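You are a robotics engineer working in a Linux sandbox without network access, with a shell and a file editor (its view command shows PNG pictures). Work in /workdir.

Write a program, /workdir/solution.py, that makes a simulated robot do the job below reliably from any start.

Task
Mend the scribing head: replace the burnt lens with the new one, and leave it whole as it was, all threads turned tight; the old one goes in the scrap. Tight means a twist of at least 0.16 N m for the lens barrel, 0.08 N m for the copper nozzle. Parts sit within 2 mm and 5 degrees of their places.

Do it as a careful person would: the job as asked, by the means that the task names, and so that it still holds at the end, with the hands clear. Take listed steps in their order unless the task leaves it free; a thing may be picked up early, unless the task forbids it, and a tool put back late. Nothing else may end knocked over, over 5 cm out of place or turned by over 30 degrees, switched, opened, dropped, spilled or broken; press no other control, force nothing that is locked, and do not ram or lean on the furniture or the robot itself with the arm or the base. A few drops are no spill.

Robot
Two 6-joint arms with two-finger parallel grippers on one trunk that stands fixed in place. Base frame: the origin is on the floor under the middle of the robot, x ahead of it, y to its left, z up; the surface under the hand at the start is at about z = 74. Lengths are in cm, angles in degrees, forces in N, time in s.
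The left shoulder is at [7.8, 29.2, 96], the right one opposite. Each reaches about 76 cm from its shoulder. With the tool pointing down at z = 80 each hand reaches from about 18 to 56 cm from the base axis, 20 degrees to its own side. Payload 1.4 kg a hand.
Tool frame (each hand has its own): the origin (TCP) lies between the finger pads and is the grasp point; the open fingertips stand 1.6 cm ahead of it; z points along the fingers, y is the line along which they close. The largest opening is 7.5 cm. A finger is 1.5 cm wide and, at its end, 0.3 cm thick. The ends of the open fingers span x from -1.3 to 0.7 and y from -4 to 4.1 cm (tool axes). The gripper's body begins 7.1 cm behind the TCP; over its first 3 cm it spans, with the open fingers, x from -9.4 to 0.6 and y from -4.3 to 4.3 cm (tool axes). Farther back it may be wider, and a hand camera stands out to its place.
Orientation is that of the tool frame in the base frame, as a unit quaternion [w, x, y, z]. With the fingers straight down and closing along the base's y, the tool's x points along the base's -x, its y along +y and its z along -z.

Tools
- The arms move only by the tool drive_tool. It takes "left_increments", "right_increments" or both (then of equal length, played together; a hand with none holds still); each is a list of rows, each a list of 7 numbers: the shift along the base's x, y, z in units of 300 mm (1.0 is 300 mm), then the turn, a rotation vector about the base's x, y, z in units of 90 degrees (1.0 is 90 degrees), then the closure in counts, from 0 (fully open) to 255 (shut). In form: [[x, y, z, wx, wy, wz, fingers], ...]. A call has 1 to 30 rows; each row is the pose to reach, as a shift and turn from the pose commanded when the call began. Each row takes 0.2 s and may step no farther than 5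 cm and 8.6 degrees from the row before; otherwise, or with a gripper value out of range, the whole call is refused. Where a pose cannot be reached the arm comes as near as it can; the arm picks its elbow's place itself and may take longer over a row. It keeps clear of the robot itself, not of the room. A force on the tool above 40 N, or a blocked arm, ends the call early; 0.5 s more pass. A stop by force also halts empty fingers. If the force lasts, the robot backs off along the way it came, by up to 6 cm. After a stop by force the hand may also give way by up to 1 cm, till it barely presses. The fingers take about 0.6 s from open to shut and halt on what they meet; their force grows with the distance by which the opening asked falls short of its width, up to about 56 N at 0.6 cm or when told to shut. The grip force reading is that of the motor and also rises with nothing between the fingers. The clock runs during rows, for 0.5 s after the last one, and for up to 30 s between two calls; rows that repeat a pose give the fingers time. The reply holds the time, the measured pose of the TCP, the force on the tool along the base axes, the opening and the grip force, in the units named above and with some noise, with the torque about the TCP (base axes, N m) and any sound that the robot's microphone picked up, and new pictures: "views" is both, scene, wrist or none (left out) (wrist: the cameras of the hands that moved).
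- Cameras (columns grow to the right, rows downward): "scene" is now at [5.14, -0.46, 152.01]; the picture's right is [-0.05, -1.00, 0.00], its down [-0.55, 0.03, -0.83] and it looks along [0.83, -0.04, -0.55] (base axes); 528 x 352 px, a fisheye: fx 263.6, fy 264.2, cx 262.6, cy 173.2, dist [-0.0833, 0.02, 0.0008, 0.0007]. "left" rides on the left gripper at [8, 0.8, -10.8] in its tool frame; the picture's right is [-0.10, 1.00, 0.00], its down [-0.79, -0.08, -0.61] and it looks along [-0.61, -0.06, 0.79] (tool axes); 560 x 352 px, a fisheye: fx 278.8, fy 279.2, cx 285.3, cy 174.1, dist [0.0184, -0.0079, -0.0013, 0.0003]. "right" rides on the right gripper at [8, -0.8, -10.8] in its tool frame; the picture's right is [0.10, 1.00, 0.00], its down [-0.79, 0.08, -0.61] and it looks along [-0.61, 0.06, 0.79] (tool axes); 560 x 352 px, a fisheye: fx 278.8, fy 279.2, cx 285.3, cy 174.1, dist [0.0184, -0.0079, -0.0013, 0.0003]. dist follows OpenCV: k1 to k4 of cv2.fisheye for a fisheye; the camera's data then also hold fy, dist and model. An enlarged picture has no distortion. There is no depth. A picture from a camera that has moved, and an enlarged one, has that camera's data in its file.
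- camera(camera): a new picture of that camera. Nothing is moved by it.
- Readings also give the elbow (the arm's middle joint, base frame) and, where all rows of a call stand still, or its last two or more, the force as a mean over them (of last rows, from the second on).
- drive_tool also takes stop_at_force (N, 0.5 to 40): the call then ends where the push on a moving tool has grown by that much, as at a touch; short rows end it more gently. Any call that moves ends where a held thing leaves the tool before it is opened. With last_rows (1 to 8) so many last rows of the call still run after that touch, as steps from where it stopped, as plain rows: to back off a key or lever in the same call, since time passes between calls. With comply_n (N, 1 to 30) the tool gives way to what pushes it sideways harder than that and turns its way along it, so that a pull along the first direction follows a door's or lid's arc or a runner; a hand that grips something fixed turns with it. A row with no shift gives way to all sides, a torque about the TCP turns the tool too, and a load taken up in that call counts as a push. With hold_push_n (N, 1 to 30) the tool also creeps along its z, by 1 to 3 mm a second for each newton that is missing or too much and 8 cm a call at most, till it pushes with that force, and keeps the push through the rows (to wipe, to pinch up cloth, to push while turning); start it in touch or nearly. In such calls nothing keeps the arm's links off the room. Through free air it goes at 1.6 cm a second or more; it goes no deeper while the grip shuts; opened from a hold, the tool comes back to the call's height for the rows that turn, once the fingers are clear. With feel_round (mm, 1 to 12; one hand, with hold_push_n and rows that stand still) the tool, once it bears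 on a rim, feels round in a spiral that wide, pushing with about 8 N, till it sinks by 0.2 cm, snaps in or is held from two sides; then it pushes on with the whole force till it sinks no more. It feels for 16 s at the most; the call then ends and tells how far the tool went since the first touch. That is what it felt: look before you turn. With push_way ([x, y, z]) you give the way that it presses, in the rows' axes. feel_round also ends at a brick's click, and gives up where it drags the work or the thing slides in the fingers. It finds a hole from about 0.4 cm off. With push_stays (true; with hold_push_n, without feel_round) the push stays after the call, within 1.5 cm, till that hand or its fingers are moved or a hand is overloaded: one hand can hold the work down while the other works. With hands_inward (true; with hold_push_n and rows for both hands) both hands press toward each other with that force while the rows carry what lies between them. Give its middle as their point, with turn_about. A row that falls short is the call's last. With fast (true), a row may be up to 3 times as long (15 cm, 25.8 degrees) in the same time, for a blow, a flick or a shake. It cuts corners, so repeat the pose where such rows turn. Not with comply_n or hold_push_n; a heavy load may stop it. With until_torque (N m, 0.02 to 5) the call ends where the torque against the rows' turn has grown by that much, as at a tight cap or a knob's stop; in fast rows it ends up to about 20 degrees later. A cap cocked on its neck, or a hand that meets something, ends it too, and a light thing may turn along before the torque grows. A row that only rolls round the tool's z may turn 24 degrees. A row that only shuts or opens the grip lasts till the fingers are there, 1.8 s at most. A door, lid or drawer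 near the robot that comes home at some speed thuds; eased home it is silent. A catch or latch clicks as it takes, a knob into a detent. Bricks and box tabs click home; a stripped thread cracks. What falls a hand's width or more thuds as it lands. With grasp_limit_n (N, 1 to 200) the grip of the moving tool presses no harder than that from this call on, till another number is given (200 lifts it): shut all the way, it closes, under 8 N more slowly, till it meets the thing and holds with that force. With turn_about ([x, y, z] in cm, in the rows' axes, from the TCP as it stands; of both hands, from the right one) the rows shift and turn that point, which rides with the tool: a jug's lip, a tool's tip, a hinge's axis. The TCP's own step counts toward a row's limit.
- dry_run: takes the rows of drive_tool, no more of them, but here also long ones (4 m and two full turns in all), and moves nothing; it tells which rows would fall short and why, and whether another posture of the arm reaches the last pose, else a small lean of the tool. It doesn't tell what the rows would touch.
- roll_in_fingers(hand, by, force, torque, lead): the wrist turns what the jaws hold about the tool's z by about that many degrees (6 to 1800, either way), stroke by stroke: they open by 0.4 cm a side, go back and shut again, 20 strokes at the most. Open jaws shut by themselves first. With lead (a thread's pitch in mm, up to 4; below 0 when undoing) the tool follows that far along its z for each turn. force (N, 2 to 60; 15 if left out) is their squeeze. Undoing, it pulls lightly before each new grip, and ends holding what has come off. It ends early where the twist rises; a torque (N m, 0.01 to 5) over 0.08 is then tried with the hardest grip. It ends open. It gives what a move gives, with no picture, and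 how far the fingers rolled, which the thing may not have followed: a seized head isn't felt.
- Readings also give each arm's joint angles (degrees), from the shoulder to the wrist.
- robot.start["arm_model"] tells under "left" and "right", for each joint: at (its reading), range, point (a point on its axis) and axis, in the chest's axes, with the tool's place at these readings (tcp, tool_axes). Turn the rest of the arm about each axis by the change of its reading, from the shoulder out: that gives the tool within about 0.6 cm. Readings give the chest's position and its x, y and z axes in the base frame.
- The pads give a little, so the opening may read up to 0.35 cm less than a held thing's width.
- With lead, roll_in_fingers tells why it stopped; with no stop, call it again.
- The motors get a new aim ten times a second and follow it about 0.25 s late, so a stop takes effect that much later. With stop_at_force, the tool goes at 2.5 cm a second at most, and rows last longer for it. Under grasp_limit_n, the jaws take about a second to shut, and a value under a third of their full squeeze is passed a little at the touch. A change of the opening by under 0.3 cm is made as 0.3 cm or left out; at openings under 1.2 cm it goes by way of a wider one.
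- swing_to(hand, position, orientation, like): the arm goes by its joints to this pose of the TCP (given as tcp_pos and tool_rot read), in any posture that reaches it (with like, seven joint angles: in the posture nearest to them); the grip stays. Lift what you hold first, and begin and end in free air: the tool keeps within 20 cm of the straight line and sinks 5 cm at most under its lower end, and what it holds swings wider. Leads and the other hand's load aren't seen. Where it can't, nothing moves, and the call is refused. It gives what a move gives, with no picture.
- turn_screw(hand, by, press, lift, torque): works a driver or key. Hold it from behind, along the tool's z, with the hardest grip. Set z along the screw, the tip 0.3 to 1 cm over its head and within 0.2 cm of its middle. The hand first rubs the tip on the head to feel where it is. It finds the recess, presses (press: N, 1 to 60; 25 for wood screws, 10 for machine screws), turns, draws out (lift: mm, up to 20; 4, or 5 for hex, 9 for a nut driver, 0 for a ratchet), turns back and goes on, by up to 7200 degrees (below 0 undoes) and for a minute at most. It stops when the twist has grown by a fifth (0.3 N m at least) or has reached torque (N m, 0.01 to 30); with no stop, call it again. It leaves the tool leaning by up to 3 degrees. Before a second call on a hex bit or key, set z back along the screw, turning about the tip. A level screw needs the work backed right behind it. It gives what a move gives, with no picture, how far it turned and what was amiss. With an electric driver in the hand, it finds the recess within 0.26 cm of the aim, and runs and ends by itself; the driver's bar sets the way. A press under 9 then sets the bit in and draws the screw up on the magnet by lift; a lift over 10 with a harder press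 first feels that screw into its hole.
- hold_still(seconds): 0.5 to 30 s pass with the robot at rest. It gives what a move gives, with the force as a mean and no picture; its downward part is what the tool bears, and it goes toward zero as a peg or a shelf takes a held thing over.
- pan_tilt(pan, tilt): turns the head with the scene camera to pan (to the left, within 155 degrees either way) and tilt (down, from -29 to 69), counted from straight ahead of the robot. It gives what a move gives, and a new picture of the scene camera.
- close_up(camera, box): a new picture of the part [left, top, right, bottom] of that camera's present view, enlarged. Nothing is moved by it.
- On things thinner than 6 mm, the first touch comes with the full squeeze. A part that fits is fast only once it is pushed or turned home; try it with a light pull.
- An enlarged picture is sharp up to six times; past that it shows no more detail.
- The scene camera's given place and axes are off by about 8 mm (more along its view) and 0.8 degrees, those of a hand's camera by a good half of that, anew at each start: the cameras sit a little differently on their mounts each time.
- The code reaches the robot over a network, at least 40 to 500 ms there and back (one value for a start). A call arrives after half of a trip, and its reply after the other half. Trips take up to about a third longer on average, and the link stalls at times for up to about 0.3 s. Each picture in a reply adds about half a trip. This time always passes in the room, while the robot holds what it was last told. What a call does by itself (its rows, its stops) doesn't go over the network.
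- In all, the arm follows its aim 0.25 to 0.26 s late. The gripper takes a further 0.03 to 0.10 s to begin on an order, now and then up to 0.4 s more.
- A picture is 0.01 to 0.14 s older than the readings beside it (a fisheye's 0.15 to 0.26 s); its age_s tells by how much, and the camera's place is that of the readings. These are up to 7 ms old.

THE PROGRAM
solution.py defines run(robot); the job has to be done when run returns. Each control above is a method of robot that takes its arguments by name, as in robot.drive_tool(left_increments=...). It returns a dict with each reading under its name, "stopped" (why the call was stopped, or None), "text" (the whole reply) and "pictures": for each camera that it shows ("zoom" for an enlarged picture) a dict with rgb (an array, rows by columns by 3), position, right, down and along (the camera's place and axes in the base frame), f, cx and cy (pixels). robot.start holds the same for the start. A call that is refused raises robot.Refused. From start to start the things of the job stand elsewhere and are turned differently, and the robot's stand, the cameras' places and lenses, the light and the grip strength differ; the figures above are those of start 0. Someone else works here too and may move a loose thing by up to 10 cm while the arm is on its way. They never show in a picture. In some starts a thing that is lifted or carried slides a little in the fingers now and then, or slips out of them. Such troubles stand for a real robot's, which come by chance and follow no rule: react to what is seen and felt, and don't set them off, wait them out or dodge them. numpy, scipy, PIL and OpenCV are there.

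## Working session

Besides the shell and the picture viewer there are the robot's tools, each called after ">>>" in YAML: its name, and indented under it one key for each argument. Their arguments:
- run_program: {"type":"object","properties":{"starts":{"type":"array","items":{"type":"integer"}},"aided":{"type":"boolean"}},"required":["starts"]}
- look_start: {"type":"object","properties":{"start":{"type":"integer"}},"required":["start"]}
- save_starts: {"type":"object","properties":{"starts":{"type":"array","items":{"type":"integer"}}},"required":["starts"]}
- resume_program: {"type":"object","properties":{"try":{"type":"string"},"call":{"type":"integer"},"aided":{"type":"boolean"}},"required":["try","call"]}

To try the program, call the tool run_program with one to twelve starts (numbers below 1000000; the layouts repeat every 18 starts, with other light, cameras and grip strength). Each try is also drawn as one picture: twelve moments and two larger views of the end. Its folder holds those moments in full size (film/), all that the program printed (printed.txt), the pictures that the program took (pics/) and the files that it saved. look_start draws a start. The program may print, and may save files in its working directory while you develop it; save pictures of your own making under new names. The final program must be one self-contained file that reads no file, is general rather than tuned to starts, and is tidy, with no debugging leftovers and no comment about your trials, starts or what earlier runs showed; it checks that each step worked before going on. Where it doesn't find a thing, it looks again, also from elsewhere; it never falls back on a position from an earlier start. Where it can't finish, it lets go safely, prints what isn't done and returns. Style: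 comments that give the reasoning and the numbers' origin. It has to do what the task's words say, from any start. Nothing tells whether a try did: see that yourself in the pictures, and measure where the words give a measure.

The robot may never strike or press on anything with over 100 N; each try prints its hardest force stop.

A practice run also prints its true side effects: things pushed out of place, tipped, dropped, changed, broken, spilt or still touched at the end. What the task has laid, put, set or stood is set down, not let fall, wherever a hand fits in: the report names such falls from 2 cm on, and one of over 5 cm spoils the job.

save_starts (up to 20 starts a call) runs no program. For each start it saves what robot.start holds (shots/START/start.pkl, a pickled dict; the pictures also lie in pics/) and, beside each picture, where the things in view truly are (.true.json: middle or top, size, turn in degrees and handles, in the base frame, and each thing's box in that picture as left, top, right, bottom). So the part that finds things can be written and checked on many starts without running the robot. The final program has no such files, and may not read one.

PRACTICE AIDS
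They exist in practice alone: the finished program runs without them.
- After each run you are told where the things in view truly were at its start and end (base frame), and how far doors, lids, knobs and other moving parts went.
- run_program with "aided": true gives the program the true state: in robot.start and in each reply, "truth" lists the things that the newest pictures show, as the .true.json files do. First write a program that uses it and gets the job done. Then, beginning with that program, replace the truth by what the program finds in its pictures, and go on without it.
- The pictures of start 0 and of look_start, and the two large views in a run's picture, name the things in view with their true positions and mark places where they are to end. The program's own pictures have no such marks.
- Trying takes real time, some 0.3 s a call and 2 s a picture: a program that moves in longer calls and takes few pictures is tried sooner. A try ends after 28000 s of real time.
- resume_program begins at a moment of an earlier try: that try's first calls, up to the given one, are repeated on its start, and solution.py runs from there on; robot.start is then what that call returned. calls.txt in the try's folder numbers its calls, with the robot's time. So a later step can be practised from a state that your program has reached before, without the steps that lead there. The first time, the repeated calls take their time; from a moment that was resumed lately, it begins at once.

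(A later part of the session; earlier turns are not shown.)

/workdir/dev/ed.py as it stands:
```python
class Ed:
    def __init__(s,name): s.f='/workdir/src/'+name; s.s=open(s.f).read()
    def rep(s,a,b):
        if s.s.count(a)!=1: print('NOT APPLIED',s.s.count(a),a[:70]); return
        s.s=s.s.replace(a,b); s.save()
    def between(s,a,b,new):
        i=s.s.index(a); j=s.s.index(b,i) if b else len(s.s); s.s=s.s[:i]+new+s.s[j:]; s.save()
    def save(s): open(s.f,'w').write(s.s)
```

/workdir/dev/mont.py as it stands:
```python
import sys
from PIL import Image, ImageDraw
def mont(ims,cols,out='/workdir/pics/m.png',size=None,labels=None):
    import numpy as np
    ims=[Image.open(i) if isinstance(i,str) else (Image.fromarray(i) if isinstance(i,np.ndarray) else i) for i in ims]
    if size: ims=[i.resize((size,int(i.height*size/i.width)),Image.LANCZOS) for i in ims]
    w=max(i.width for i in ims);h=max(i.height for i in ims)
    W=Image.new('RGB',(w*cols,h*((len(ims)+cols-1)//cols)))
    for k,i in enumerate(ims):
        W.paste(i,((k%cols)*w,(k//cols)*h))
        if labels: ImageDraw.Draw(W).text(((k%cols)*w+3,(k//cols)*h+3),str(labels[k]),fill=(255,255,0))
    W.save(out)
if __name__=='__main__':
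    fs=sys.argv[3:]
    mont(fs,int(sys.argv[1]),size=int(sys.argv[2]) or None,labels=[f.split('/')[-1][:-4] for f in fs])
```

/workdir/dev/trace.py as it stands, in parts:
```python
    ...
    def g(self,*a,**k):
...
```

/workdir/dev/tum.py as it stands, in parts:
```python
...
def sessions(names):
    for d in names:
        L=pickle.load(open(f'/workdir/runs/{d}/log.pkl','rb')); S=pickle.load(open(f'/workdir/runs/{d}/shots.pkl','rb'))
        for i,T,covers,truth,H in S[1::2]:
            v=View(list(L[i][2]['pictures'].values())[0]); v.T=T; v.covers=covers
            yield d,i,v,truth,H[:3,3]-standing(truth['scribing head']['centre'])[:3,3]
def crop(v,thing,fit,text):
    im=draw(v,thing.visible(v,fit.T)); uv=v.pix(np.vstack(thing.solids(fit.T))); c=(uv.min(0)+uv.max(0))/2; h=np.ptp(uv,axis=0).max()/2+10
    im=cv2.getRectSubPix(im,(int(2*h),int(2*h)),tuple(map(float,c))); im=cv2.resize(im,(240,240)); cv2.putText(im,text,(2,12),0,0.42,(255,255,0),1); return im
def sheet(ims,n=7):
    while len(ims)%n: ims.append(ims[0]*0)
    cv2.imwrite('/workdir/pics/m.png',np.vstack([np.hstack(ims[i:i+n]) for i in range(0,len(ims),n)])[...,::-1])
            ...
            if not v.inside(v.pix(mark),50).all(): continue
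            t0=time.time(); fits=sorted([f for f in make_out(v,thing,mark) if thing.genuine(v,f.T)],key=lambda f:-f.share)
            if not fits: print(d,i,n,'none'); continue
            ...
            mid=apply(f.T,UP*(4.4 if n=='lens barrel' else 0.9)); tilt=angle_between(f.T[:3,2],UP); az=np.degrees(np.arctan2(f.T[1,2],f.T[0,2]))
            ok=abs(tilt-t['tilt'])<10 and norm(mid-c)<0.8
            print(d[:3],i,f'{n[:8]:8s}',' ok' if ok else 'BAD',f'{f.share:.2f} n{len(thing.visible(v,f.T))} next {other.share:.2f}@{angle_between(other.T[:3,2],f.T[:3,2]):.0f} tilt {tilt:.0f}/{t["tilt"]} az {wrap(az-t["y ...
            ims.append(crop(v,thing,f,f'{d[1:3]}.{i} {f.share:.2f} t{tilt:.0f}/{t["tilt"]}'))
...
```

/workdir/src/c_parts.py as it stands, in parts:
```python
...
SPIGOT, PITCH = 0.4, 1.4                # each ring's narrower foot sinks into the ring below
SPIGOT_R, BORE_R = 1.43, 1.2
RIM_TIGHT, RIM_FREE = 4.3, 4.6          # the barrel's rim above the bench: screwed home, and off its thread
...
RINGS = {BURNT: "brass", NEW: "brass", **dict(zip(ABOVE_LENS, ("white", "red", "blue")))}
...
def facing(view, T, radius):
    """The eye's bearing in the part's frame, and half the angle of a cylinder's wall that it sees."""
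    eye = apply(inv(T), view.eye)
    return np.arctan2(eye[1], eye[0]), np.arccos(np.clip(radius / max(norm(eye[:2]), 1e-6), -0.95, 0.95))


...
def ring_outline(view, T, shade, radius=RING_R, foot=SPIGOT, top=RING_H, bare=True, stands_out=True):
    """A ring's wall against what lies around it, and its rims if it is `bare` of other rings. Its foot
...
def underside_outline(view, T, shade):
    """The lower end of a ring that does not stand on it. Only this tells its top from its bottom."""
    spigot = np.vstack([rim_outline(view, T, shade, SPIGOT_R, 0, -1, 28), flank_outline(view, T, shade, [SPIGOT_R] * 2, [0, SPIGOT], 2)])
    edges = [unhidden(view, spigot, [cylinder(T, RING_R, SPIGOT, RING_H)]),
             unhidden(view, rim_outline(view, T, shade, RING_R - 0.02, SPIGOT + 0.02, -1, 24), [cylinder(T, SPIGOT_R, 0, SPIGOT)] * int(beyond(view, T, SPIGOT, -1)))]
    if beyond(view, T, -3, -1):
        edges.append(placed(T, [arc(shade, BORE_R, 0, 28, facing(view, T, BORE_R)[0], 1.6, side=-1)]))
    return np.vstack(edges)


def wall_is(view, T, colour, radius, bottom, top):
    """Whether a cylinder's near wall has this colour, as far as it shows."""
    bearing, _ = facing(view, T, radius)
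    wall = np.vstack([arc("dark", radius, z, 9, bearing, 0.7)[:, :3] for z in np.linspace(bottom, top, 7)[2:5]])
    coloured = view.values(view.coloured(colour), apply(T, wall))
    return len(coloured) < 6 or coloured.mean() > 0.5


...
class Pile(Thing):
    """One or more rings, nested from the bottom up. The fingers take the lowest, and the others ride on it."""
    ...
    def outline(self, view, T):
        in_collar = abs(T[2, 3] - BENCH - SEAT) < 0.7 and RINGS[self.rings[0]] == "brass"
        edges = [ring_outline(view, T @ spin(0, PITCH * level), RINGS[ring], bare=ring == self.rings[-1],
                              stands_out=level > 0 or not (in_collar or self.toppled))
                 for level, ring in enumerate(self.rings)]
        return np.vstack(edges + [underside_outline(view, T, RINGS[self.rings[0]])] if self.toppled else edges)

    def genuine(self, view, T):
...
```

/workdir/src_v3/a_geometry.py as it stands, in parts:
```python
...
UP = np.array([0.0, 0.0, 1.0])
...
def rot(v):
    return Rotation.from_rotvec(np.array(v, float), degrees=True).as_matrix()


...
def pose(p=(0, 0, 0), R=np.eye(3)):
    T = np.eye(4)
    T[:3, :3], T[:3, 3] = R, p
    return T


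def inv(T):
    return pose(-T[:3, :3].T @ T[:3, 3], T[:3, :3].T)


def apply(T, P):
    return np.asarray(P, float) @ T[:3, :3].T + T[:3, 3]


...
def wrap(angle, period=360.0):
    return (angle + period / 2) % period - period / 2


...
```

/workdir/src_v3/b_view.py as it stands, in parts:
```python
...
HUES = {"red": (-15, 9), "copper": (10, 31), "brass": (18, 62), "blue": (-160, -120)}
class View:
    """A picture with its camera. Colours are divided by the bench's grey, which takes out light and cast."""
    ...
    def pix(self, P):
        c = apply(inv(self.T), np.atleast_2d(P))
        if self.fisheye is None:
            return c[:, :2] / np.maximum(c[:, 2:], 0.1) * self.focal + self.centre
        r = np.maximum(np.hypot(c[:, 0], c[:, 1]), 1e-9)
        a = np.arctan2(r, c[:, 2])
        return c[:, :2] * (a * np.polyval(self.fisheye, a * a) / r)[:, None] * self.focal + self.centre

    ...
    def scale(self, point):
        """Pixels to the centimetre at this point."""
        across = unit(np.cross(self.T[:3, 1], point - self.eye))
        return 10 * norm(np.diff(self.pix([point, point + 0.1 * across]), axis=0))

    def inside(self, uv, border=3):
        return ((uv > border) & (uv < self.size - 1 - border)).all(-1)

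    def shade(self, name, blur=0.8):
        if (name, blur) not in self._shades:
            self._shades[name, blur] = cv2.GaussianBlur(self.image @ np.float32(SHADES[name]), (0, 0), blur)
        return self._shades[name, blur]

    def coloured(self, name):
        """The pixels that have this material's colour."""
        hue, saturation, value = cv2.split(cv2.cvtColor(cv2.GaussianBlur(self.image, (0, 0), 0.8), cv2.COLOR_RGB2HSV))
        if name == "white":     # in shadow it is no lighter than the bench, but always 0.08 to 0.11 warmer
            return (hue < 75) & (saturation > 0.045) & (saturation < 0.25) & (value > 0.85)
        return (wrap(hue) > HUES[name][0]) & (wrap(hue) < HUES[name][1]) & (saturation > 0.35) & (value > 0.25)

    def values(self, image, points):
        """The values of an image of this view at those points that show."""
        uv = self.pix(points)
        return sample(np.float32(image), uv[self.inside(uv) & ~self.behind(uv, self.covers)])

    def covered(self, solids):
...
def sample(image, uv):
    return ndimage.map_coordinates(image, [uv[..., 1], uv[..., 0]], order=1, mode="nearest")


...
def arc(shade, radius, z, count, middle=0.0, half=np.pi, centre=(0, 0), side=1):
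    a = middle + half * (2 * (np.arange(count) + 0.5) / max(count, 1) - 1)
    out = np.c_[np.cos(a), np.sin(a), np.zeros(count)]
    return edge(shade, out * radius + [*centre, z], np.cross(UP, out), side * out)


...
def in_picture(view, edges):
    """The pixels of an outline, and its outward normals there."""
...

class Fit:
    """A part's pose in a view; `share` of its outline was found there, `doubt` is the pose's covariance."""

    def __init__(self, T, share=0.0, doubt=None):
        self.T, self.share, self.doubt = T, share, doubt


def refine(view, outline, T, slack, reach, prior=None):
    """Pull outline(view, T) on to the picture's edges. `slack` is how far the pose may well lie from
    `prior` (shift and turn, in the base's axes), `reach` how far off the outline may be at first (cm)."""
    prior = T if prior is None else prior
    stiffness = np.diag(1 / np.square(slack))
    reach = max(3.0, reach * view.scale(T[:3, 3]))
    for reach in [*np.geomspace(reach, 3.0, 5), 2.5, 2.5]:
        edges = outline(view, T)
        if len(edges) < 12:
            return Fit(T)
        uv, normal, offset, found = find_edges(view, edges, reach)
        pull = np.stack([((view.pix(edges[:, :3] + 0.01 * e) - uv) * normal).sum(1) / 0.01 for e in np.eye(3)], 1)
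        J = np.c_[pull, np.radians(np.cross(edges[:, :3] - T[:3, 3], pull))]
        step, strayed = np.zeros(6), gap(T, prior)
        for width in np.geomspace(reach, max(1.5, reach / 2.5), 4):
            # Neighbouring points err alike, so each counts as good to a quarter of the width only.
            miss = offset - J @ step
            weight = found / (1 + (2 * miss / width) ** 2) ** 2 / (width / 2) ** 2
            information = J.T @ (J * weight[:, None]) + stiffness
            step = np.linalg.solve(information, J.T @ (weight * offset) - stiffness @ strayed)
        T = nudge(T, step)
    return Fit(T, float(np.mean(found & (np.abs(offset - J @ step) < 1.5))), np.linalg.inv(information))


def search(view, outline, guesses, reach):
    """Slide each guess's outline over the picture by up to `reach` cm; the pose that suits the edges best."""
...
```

View /workdir/pics/m.png

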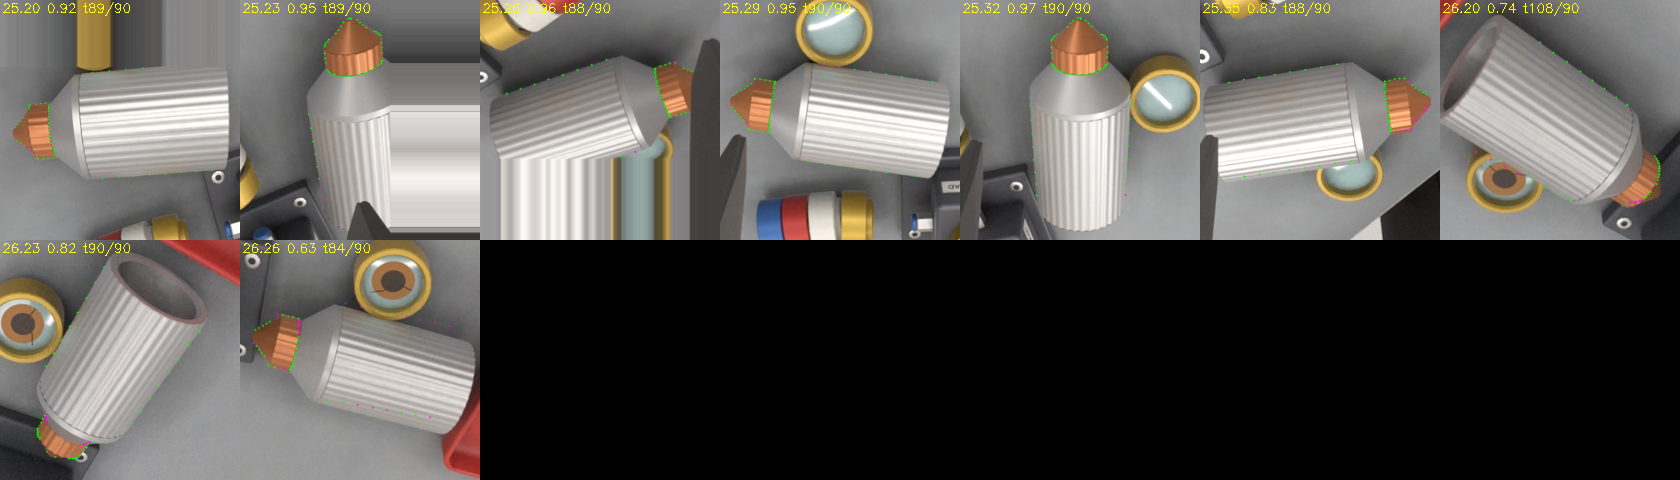

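```bash
cd /workdir/dev; export OMP_NUM_THREADS=1; sed -i 's/norm(mid-c)<0.8/norm(mid-c)<1.0/' tum.py; python3 tum.py ring,window,burnt 022_start73 025_start82 | cut -c1-100
```

```text
022 16 spacer r  ok 0.48 n98 next 0.48@175 tilt 85/90 az -2 [0.2 0.5 0.1] 3s
022 16 cover wi  ok 0.50 n94 next 0.41@174 tilt 84/90 az -2 [ 0.3  0.3 -0.1] 2s
022 16 gas ring BAD 0.94 n80 next 0.90@81 tilt 3/180 az 39 [-0.2  0.4 -0.3] 5s
022 16 burnt le  ok 0.82 n102 next 0.59@40 tilt 89/90 az 0 [-0.   0.3 -0.2] 5s
022 19 spacer r  ok 0.45 n93 next 0.40@179 tilt 81/90 az 3 [ 0.1 -0.   0.1] 2s
022 19 cover wi  ok 0.49 n92 next 0.41@172 tilt 82/90 az 2 [ 0.3  0.1 -0.2] 3s
022 19 gas ring BAD 0.93 n80 next 0.91@83 tilt 3/180 az 57 [-0.1 -0.  -0.4] 5s
022 19 burnt le  ok 0.83 n102 next 0.62@171 tilt 89/90 az -1 [ 0.   0.2 -0.3] 4s
022 22 spacer r BAD 0.52 n96 next 0.44@69 tilt 74/90 az -8 [ 0.6 -0.2  0.2] 2s
022 22 cover wi  ok 0.74 n76 next 0.74@169 tilt 83/90 az 4 [ 0.2  0.2 -0.5] 3s
022 22 gas ring BAD 0.90 n80 next 0.82@64 tilt 2/180 az -70 [ 0.1 -0.1 -0.4] 3s
022 22 burnt le  ok 0.55 n102 next 0.53@161 tilt 84/90 az -5 [ 0.1  0.2 -0.5] 3s
022 25 spacer r  ok 0.58 n78 next 0.52@173 tilt 84/90 az 5 [0.1 0.5 0.1] 2s
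022 25 cover wi  ok 0.45 n108 next 0.39@177 tilt 87/90 az -2 [ 0.3  0.3 -0.3] 2s
022 25 gas ring  ok 0.85 n78 next 0.84@178 tilt 177/180 az -7 [-0.1  0.4  0. ] 3s
022 25 burnt le  ok 0.79 n76 next 0.50@180 tilt 91/90 az -0 [-0.1  0.3 -0.3] 4s
022 28 spacer r BAD 0.63 n104 next 0.52@177 tilt 86/90 az 1 [ 0.7  0.9 -1.9] 3s
022 28 cover wi  ok 0.43 n105 next 0.39@175 tilt 85/90 az 1 [ 0.3  0.2 -0.3] 3s
022 28 gas ring BAD 0.91 n80 next 0.86@179 tilt 4/180 az 59 [-0.2  0.  -0.3] 5s
022 28 burnt le  ok 0.83 n104 next 0.51@179 tilt 90/90 az -0 [-0.1  0.2 -0.2] 5s
022 31 spacer r  ok 0.62 n94 next 0.53@159 tilt 82/90 az -6 [ 0.2 -0.  -0.1] 3s
022 31 cover wi  ok 0.70 n104 next 0.66@38 tilt 90/90 az -1 [-0.1  0.2 -0.4] 4s
022 31 gas ring BAD 0.89 n80 next 0.84@178 tilt 2/180 az -57 [ 0.  -0.1 -0.4] 3s
022 31 burnt le BAD 0.56 n78 next 0.35@43 tilt 115/90 az -15 [ 0.4  0.1 -0.4] 2s
025 20 spacer r  ok 0.54 n96 next 0.50@166 tilt 84/90 az -13 [ 0.   0.  -0.3] 4s
025 20 cover wi  ok 0.48 n108 next 0.40@180 tilt 89/90 az 0 [ 0.1 -0.1 -0.4] 4s
025 20 gas ring  ok 0.49 n106 next 0.39@180 tilt 89/90 az -0 [-0.  -0.  -0.4] 4s
025 20 burnt le  ok 0.88 n76 next 0.72@171 tilt 91/90 az -1 [ 0.2  0.4 -0.3] 5s
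025 23 spacer r  ok 0.52 n93 next 0.49@155 tilt 84/90 az -3 [-0.1 -0.   0.1] 2s
025 23 cover wi  ok 0.47 n99 next 0.40@175 tilt 86/90 az -2 [ 0.2  0.1 -0.3] 2s
025 23 gas ring  ok 0.75 n104 next 0.67@39 tilt 89/90 az -2 [ 0.1  0.2 -0.4] 4s
025 23 burnt le BAD 0.47 n81 next 0.34@39 tilt 119/90 az -8 [-0.1 -0.3 -0.2] 2s
025 26 spacer r  ok 0.52 n101 next 0.47@173 tilt 84/90 az 1 [ 0.2 -0.2  0.1] 2s
025 26 cover wi  ok 0.47 n104 next 0.39@177 tilt 86/90 az 1 [ 0.2 -0.  -0.3] 3s
025 26 gas ring  ok 0.69 n108 next 0.55@30 tilt 89/90 az -0 [ 0.1  0.1 -0.3] 5s
025 26 burnt le BAD 0.50 n76 next 0.39@134 tilt 114/90 az 13 [-0.1 -0.5 -0.2] 4s
025 29 spacer r BAD 0.70 n94 next 0.61@168 tilt 83/90 az -9 [ 1.8 -1.  -2.8] 4s
025 29 cover wi  ok 0.50 n108 next 0.41@180 tilt 90/90 az -1 [ 0.2 -0.2 -0.5] 3s
025 29 gas ring  ok 0.48 n108 next 0.39@180 tilt 89/90 az -0 [ 0.1 -0.1 -0.4] 3s
025 29 burnt le  ok 0.94 n94 next 0.71@180 tilt 90/90 az -1 [ 0.4  0.3 -0.4] 4s
025 32 spacer r  ok 0.52 n95 next 0.50@155 tilt 84/90 az -4 [-0.1  0.   0.3] 2s
025 32 burnt le BAD 0.47 n60 next 0.33@59 tilt 112/90 az -21 [ 0.2 -0.1 -0.5] 3s
025 35 spacer r  ok 0.50 n108 next 0.35@158 tilt 88/90 az -1 [0.2 0.  0.1] 3s
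025 35 cover wi  ok 0.49 n102 next 0.31@165 tilt 89/90 az -0 [ 0.2  0.1 -0.2] 4s
025 35 gas ring BAD 0.78 n59 next 0.64@175 tilt 87/90 az -3 [-0.5  0.4 -2.2] 6s
025 35 burnt le  ok 0.54 n106 next 0.36@162 tilt 83/90 az 1 [ 0.1 -0.  -0.2] 6s
```

```bash
cd /workdir/dev; export OMP_NUM_THREADS=1; cat > /tmp/d.py <<'E'
import sys; sys.path.insert(0,'/workdir/dev')
from tum import *
import tools
ims=[]
for d,i,v,truth,shift in sessions(['022_start73','024_start77']):
    for n in ('gas ring','cover window'):
        t=truth[n]
        if t['tilt']<160: continue
        c=np.array(t['centre'])+shift
        if not v.inside(v.pix(c),80).all(): continue
        thing=Pile([n]); thing.toppled=True; col=RINGS[n]
        T=pose(c+UP*0.9,rot([0,180,0])); T=search(v,thing.visible,[T],1.0)
        outer=lambda v,T: np.vstack([ring_outline(v,T,col,stands_out=False),underside_outline(v,T,col)[:-28]])
        f=refine(v,outer,T,[2,2,2,10,10,10],0.4); T=f.T
        # radial profiles of the shade in the plane of the spigot's end
        b=facing(v,T,1)[0]; out=[]
        for mid in (0,np.pi/2,-np.pi/2,np.pi):
            rs=np.arange(0.9,1.7,0.01); p=np.array([sample(v.shade(col),v.pix(apply(T,arc(col,r,0,7,b+mid,0.35)[:,:3]))).mean() for r in rs]); g=np.gradient(p)
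            out.append(f'+{rs[g.argmax()]:.2f}({g.max()*100:.1f}) -{rs[g.argmin()]:.2f}')
        print(d[:3],i,n[:3],f'{f.share:.2f}',f'{v.scale(c):.0f}px',(apply(T,UP*0.9)-c).round(1),*out,sep='  ')
        if len(ims)<14: ims.append(crop(v,thing,f,''))
sheet(ims)
E
python3 /tmp/d.py
```

```text
022  16  gas  0.94  27px  [-0.1  0.4  0. ]  +1.16(4.0) -1.47  +1.13(3.6) -1.69  +1.13(3.6) -1.67  +1.14(1.7) -1.34
022  19  gas  0.96  27px  [-0.   0.  -0.1]  +1.15(3.8) -1.47  +1.14(3.5) -1.69  +1.13(3.1) -1.66  +1.13(1.7) -1.34
022  25  gas  0.88  30px  [-0.1  0.5  0. ]  +1.19(4.9) -1.48  +1.14(4.4) -1.68  +1.14(4.5) -1.69  +1.13(2.2) -1.44
022  28  gas  0.92  31px  [-0.1  0.  -0. ]  +1.20(5.0) -1.49  +1.14(4.6) -1.69  +1.13(4.2) -1.67  +1.12(2.6) -1.43
022  31  gas  0.92  32px  [ 0.  -0.  -0.1]  +1.17(5.8) -1.46  +1.13(6.1) -1.66  +1.13(5.3) -1.67  +1.14(3.4) -1.44
024  29  gas  0.92  34px  [ 0.1  0.3 -0.1]  +1.19(6.0) -1.48  +1.13(5.9) -1.66  +1.14(5.6) -1.66  +1.13(3.5) -1.42
024  29  cov  0.88  33px  [ 0.2  0.2 -0.1]  +1.15(8.8) -1.42  +1.13(8.1) -1.66  +1.14(8.0) -1.67  +1.14(5.0) -1.44
024  32  gas  0.90  28px  [-0.2 -0.  -0.1]  +1.16(4.4) -1.47  +1.15(4.0) -1.69  +1.13(4.3) -1.66  +1.14(2.0) -1.37
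024  32  cov  0.74  31px  [-0.1 -0.1  0.6]  +1.69(0.2) -1.05  +0.90(1.9) -1.36  +0.90(2.0) -1.37  +1.60(-0.1) -0.99
024  35  gas  0.92  29px  [-0.2 -0.3 -0. ]  +1.17(4.6) -1.46  +1.14(4.2) -1.69  +1.14(4.0) -1.67  +1.14(2.1) -1.38
024  35  cov  0.92  30px  [-0.1 -0.4 -0. ]  +1.16(7.1) -1.43  +1.13(6.7) -1.69  +1.14(6.8) -1.65  +1.14(3.4) -1.43
024  38  gas  0.92  33px  [ 0.1  0.2 -0.1]  +1.17(6.0) -1.31  +1.13(5.5) -1.69  +1.14(5.5) -1.67  +1.14(3.4) -1.42
024  38  cov  0.90  33px  [ 0.2  0.2 -0.1]  +1.17(6.8) -1.45  +1.14(8.1) -1.65  +1.13(7.9) -1.64  +1.14(4.5) -1.39
024  41  gas  0.92  31px  [-0.3 -0.  -0. ]  +1.17(5.5) -1.46  +1.14(5.0) -1.69  +1.13(5.3) -1.67  +1.13(2.6) -1.41
024  41  cov  0.70  34px  [ 0.6 -0.6 -1.4]  +1.44(0.1) -1.01  +1.04(3.4) -1.62  +1.03(3.2) -1.68  +0.90(2.1) -1.45
024  44  gas  0.90  30px  [-0.2 -0.3  0. ]  +1.16(5.3) -1.45  +1.13(5.1) -1.68  +1.15(4.6) -1.66  +1.13(2.4) -1.43
024  44  cov  0.90  31px  [-0.1 -0.4  0. ]  +1.17(7.2) -1.45  +1.14(7.2) -1.65  +1.13(7.3) -1.67  +1.13(3.3) -1.41
```

```bash
cd /workdir/dev; export OMP_NUM_THREADS=1; python3 - <<'E'
from ed import Ed
e=Ed('c_parts.py'); rep=e.rep
rep("SPIGOT_R, BORE_R = 1.43, 1.2","SPIGOT_R, BORE_R = 1.44, 1.145")
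rep("arc(shade, BORE_R, 0, 28, facing(view, T, BORE_R)[0], 1.6, side=-1)","arc(shade, BORE_R, 0, 32, side=-1)")
rep("""        return np.vstack(edges + [underside_outline(view, T, RINGS[self.rings[0]])] if self.toppled else edges)
""","""        if not self.toppled:
            return np.vstack(edges)
        # Fallen rings lie half in one another: an edge is hidden where another ring's colour lies inside it.
        edges = np.vstack([*edges, underside_outline(view, T, RINGS[self.rings[0]])])
        uv, normal = in_picture(view, edges)
        inside = uv - normal * 0.1 * view.scale(T[:3, 3])
        foreign = set(RINGS.values()) - {RINGS[ring] for ring in self.rings}
        return edges[sum((sample(view.coloured(colour), inside) for colour in foreign), np.zeros(len(edges))) < 0.5]
""")
rep("""    coloured = view.values(view.coloured(colour), apply(T, wall))""","""    coloured = view.values(view.coloured(colour), apply(T, wall))""")
e=Ed('b_view.py'); rep=e.rep
e.between("    def coloured","    def values",'''    def coloured(self, name):
        """1 at the pixels that have this material's colour, else 0."""
        if name not in self._shades:
            hue, saturation, value = cv2.split(cv2.cvtColor(cv2.GaussianBlur(self.image, (0, 0), 0.8), cv2.COLOR_RGB2HSV))
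            if name == "white":     # in shadow it is no lighter than the bench, but always 0.08 to 0.11 warmer
                mask = (hue < 75) & (saturation > 0.045) & (saturation < 0.25) & (value > 0.85)
            else:
                mask = (wrap(hue) > HUES[name][0]) & (wrap(hue) < HUES[name][1]) & (saturation > 0.35) & (value > 0.25)
            self._shades[name] = np.float32(mask)
        return self._shades[name]

''')
rep("return sample(np.float32(image), uv[","return sample(image, uv[")
e.between("class Fit:","def refine",'''class Fit:
    """A part's pose in a view; `share` of its outline's `count` points was found there, `doubt` is the pose's covariance."""

    def __init__(self, T, share=0.0, count=0, doubt=None):
        self.T, self.share, self.doubt = T, share, doubt
        self.score = count * (2 * share - 1)        # points found less points missed


''')
rep("< 1.5))), np.linalg.inv(information))","< 1.5))), len(edges), np.linalg.inv(information))")
E
sed -i 's/key=lambda f:-f.share/key=lambda f:-f.score/; s/n{len(thing.visible(v,f.T))} next {other.share:.2f}/s{f.score:.0f} next {other.score:.0f}/; s/ az {wrap(az-t\["yaw"\]-90,180):.0f}//; s/,f.{time.time()-t0:.0f}s.)/)/' tum.py
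(python3 tum.py ring,window,burnt 022_start73 > /tmp/o1 &  python3 tum.py ring,window,burnt 025_start82 > /tmp/o2; wait); cat /tmp/o1 /tmp/o2 | sort -k3,3 -s | sed 's/  */ /g' | cut -c3-
```

```text
2 16 burnt le ok 0.70 s42 next 31@172 tilt 89/90 [ 0. 0.3 -0.3]
2 19 burnt le ok 0.71 s44 next 34@172 tilt 89/90 [ 0.1 0.2 -0.4]
2 22 burnt le ok 0.72 s34 next 25@159 tilt 83/90 [ 0.1 0.2 -0.5]
2 25 burnt le ok 0.77 s41 next 17@178 tilt 91/90 [-0.1 0.3 -0.3]
2 28 burnt le ok 0.70 s44 next 20@179 tilt 90/90 [-0.1 0.2 -0.3]
2 31 burnt le ok 0.77 s28 next 6@64 tilt 99/90 [ 0.3 0.1 -0.3]
5 20 burnt le ok 0.89 s59 next 23@178 tilt 91/90 [ 0.2 0.4 -0.3]
5 23 burnt le ok 1.00 s40 next 14@28 tilt 93/90 [ 0. -0.1 -0.3]
5 26 burnt le BAD 0.90 s33 next 13@122 tilt 102/90 [-0.1 -0.4 -0.2]
5 29 burnt le ok 0.95 s83 next 27@95 tilt 90/90 [ 0.4 0.2 -0.4]
5 32 burnt le ok 1.00 s21 next 10@36 tilt 92/90 [-0. -0.1 -0.1]
5 35 burnt le ok 0.72 s36 next 20@174 tilt 83/90 [ 0.1 -0. -0.2]
2 16 cover wi ok 1.00 s39 next 26@174 tilt 90/90 [ 0. 0.3 -0.1]
2 19 cover wi ok 0.89 s34 next 26@172 tilt 90/90 [ 0.1 0.1 -0.3]
2 22 cover wi ok 0.97 s76 next 11@177 tilt 90/90 [-0. 0.2 -0.4]
2 25 cover wi ok 1.00 s40 next 18@179 tilt 91/90 [-0. 0.3 -0.2]
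2 28 cover wi ok 1.00 s40 next 16@176 tilt 91/90 [-0. 0.1 -0.2]
2 31 cover wi ok 0.90 s64 next 28@38 tilt 90/90 [-0.1 0.2 -0.4]
5 20 cover wi ok 0.96 s50 next 11@164 tilt 89/90 [ 0.1 -0.1 -0.4]
5 23 cover wi ok 0.89 s41 next 40@175 tilt 86/90 [ 0.2 0.1 -0.3]
5 26 cover wi ok 0.91 s43 next 40@177 tilt 86/90 [ 0.2 -0. -0.3]
5 29 cover wi ok 0.89 s47 next 21@167 tilt 90/90 [ 0.3 -0.3 -0.5]
5 35 cover wi ok 0.95 s36 next 12@174 tilt 91/90 [ 0.1 -0.3 -0.1]
2 16 gas ring ok 0.96 s74 next 70@178 tilt 178/180 [-0. 0.4 -0.1]
2 19 gas ring ok 0.97 s76 next 68@179 tilt 178/180 [ 0. 0. -0.2]
2 22 gas ring ok 0.94 s75 next 64@180 tilt 178/180 [ 0.1 -0. -0.1]
2 25 gas ring ok 0.93 s70 next 54@180 tilt 179/180 [-0.1 0.4 -0.1]
2 28 gas ring ok 0.95 s76 next 66@177 tilt 178/180 [-0.1 0.1 -0.1]
2 31 gas ring ok 0.95 s76 next 62@180 tilt 178/180 [ 0. -0. -0.2]
5 20 gas ring ok 1.00 s40 next 25@180 tilt 91/90 [ 0.1 0.4 -0.3]
5 23 gas ring ok 0.97 s76 next 36@39 tilt 89/90 [ 0.1 0.2 -0.4]
5 26 gas ring ok 0.93 s68 next 31@32 tilt 89/90 [ 0.1 0.1 -0.3]
5 29 gas ring ok 1.00 s40 next 24@180 tilt 91/90 [ 0.3 0.2 -0.5]
5 35 gas ring ok 0.98 s55 next 34@175 tilt 89/90 [0.2 0.1 0. ]
2 16 spacer r ok 1.00 s43 next 39@175 tilt 90/90 [-0.1 0.5 0.2]
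2 19 spacer r ok 0.89 s42 next 40@175 tilt 85/90 [ 0.2 -0. 0. ]
2 22 spacer r ok 1.00 s40 next 20@171 tilt 90/90 [ 0.5 -0.1 -0. ]
2 25 spacer r ok 0.78 s44 next 35@178 tilt 89/90 [ 0.4 0.3 -0.4]
2 28 spacer r ok 0.93 s40 next 37@177 tilt 90/90 [-0.1 0.1 0.1]
2 31 spacer r ok 0.89 s45 next 40@172 tilt 92/90 [ 0.6 -0.2 0.2]
5 20 spacer r ok 0.90 s48 next 24@167 tilt 88/90 [-0.1 0.1 -0.1]
5 23 spacer r ok 0.93 s37 next 29@174 tilt 90/90 [-0.2 -0.3 0.1]
5 26 spacer r ok 0.82 s37 next 36@176 tilt 86/90 [ 0.2 -0.1 0. ]
5 29 spacer r ok 0.82 s52 next 32@168 tilt 88/90 [ 0. -0. -0.3]
5 32 spacer r ok 0.91 s36 next 23@175 tilt 90/90 [-0.2 -0.2 0.2]
5 35 spacer r ok 0.90 s48 next 40@179 tilt 88/90 [0.2 0. 0.1]
```

```bash
cd /workdir/dev; export OMP_NUM_THREADS=1; cat > /tmp/e.py <<'E'
import sys; sys.path.insert(0,'/workdir/dev')
from tum import *
import collections
res=collections.defaultdict(list)
for d in sorted(glob.glob('/workdir/runs/01[5-8]_start*'))[::2]+sorted(glob.glob('/workdir/runs/021_start*'))[::3]:
    try: L=pickle.load(open(d+'/log.pkl','rb')); F=pickle.load(open(d+'/fits.pkl','rb'))
    except Exception: continue
    for f in F:
        if f[1] in RINGS and f[2]>0.85 and f[5][2,3]<75 and len(res[f[1]])<24:
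            v=View(list(L[f[0]][2]['pictures'].values())[0]); v.T=f[3]; v.covers=f[7]
            th=Pile([f[1]]); th.toppled=True; s=[]
            for T in (f[5],f[5]@pose(UP*2.2,rot([180,0,0]))):
                g=refine(v,th.visible,search(v,th.visible,[T],0.8),[1,1,1,6,6,6],0.3); s.append(g)
            res[f[1]].append(f'{s[0].score:.0f}/{s[1].score:.0f}({s[0].share:.2f})')
for k,v in res.items(): print(k,*v)
E
(python3 tum.py ring,window,burnt,lens 024_start77 > /tmp/o1 &  python3 /tmp/e.py > /tmp/o2; wait); cat /tmp/o1 | sort -k3,3 -s | sed 's/  */ /g' | cut -c3- | grep -v 'lens bar' | paste - - ; cat /tmp/o2
```

```text
4 20 burnt le ok 0.74 s52 next 23@172 tilt 51/52 [ 0. -0.3 -0.5]	4 23 burnt le ok 0.96 s74 next 36@42 tilt 52/52 [-0.1 -0.2 -0. ]
4 26 burnt le ok 0.96 s75 next 39@94 tilt 51/52 [ 0. -0.5 -0. ]	4 47 burnt le ok 0.74 s52 next 25@172 tilt 52/52 [ 0.2 -0.3 -0.3]
4 50 burnt le ok 0.96 s74 next 38@59 tilt 52/52 [ 0. -0.2 0. ]	4 53 burnt le ok 0.96 s74 next 44@55 tilt 52/52 [-0. -0.6 0.1]
4 26 cover wi BAD 0.88 s20 next 18@130 tilt 138/167 [ 0.5 -0.3 -0.7]	4 29 cover wi ok 0.93 s72 next 66@178 tilt 167/167 [ 0.2 0.2 -0.2]
4 32 cover wi BAD 0.91 s66 next 64@35 tilt 37/167 [ 1. -0.6 -1.8]	4 35 cover wi ok 0.95 s74 next 60@179 tilt 167/167 [-0. -0.3 -0.1]
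4 38 cover wi ok 0.94 s72 next 62@179 tilt 167/167 [ 0.2 0.1 -0.1]	4 41 cover wi BAD 0.84 s54 next 54@39 tilt 32/167 [ 0.5 -0.5 -1.5]
4 44 cover wi ok 0.95 s74 next 70@178 tilt 167/167 [-0.1 -0.3 -0.1]	4 29 gas ring ok 0.95 s76 next 68@179 tilt 178/180 [ 0.1 0.2 -0.1]
4 32 gas ring ok 0.95 s72 next 66@179 tilt 178/180 [-0.2 -0. -0.1]	4 35 gas ring ok 0.95 s73 next 66@105 tilt 179/180 [-0.1 -0.3 -0.1]
4 38 gas ring ok 0.95 s74 next 68@180 tilt 178/180 [ 0.1 0.2 -0.1]	4 41 gas ring ok 0.95 s74 next 60@179 tilt 178/180 [-0.2 -0. -0.1]
4 44 gas ring ok 0.93 s70 next 60@111 tilt 179/180 [-0.1 -0.3 -0.1]	4 20 lens BAD 0.99 s78 next 32@165 tilt 37/27 [ 0. -0.3 -0.4]
4 23 lens ok 0.94 s70 next 44@39 tilt 27/27 [-0.1 -0.2 -0.1]	4 26 lens ok 0.67 s32 next -2@63 tilt 27/27 [ 0.1 -0.4 -0.1]
4 47 lens ok 0.96 s74 next 20@34 tilt 18/27 [ 0.2 -0.2 -0.3]	4 50 lens ok 0.93 s59 next 44@49 tilt 27/27 [ 0. -0.1 -0. ]
4 53 lens BAD 0.51 s2 next -25@114 tilt 78/27 [ 0.1 -0.5 -0.1]	4 20 spacer r ok 0.97 s76 next 60@34 tilt 4/0 [0.2 0.1 0.2]
4 23 spacer r ok 0.95 s72 next 44@161 tilt 3/0 [-0.2 -0.1 0.1]	4 26 spacer r ok 0.97 s63 next 50@47 tilt 1/0 [-0.1 -0.5 0.1]
burnt lens 74/16(0.96) 72/20(0.95) 72/10(0.95) 49/41(0.96) 72/26(0.95) 70/-5(0.91) 74/7(0.96) 49/39(0.96) 70/24(0.94) 63/3(0.85) 76/18(0.97) 52/40(1.00) 72/26(0.95) 69/10(0.90) 72/18(0.95) 52/40(1.00)
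new lens 70/21(0.94) 60/0(0.84) 72/22(0.95) 61/12(0.85) 68/19(0.93) 60/2(0.84) 60/39(0.88) 48/14(0.80) 62/41(0.89) 48/18(0.80) 74/19(0.96) 69/12(0.91) 72/18(0.95) 61/-2(0.84)
```

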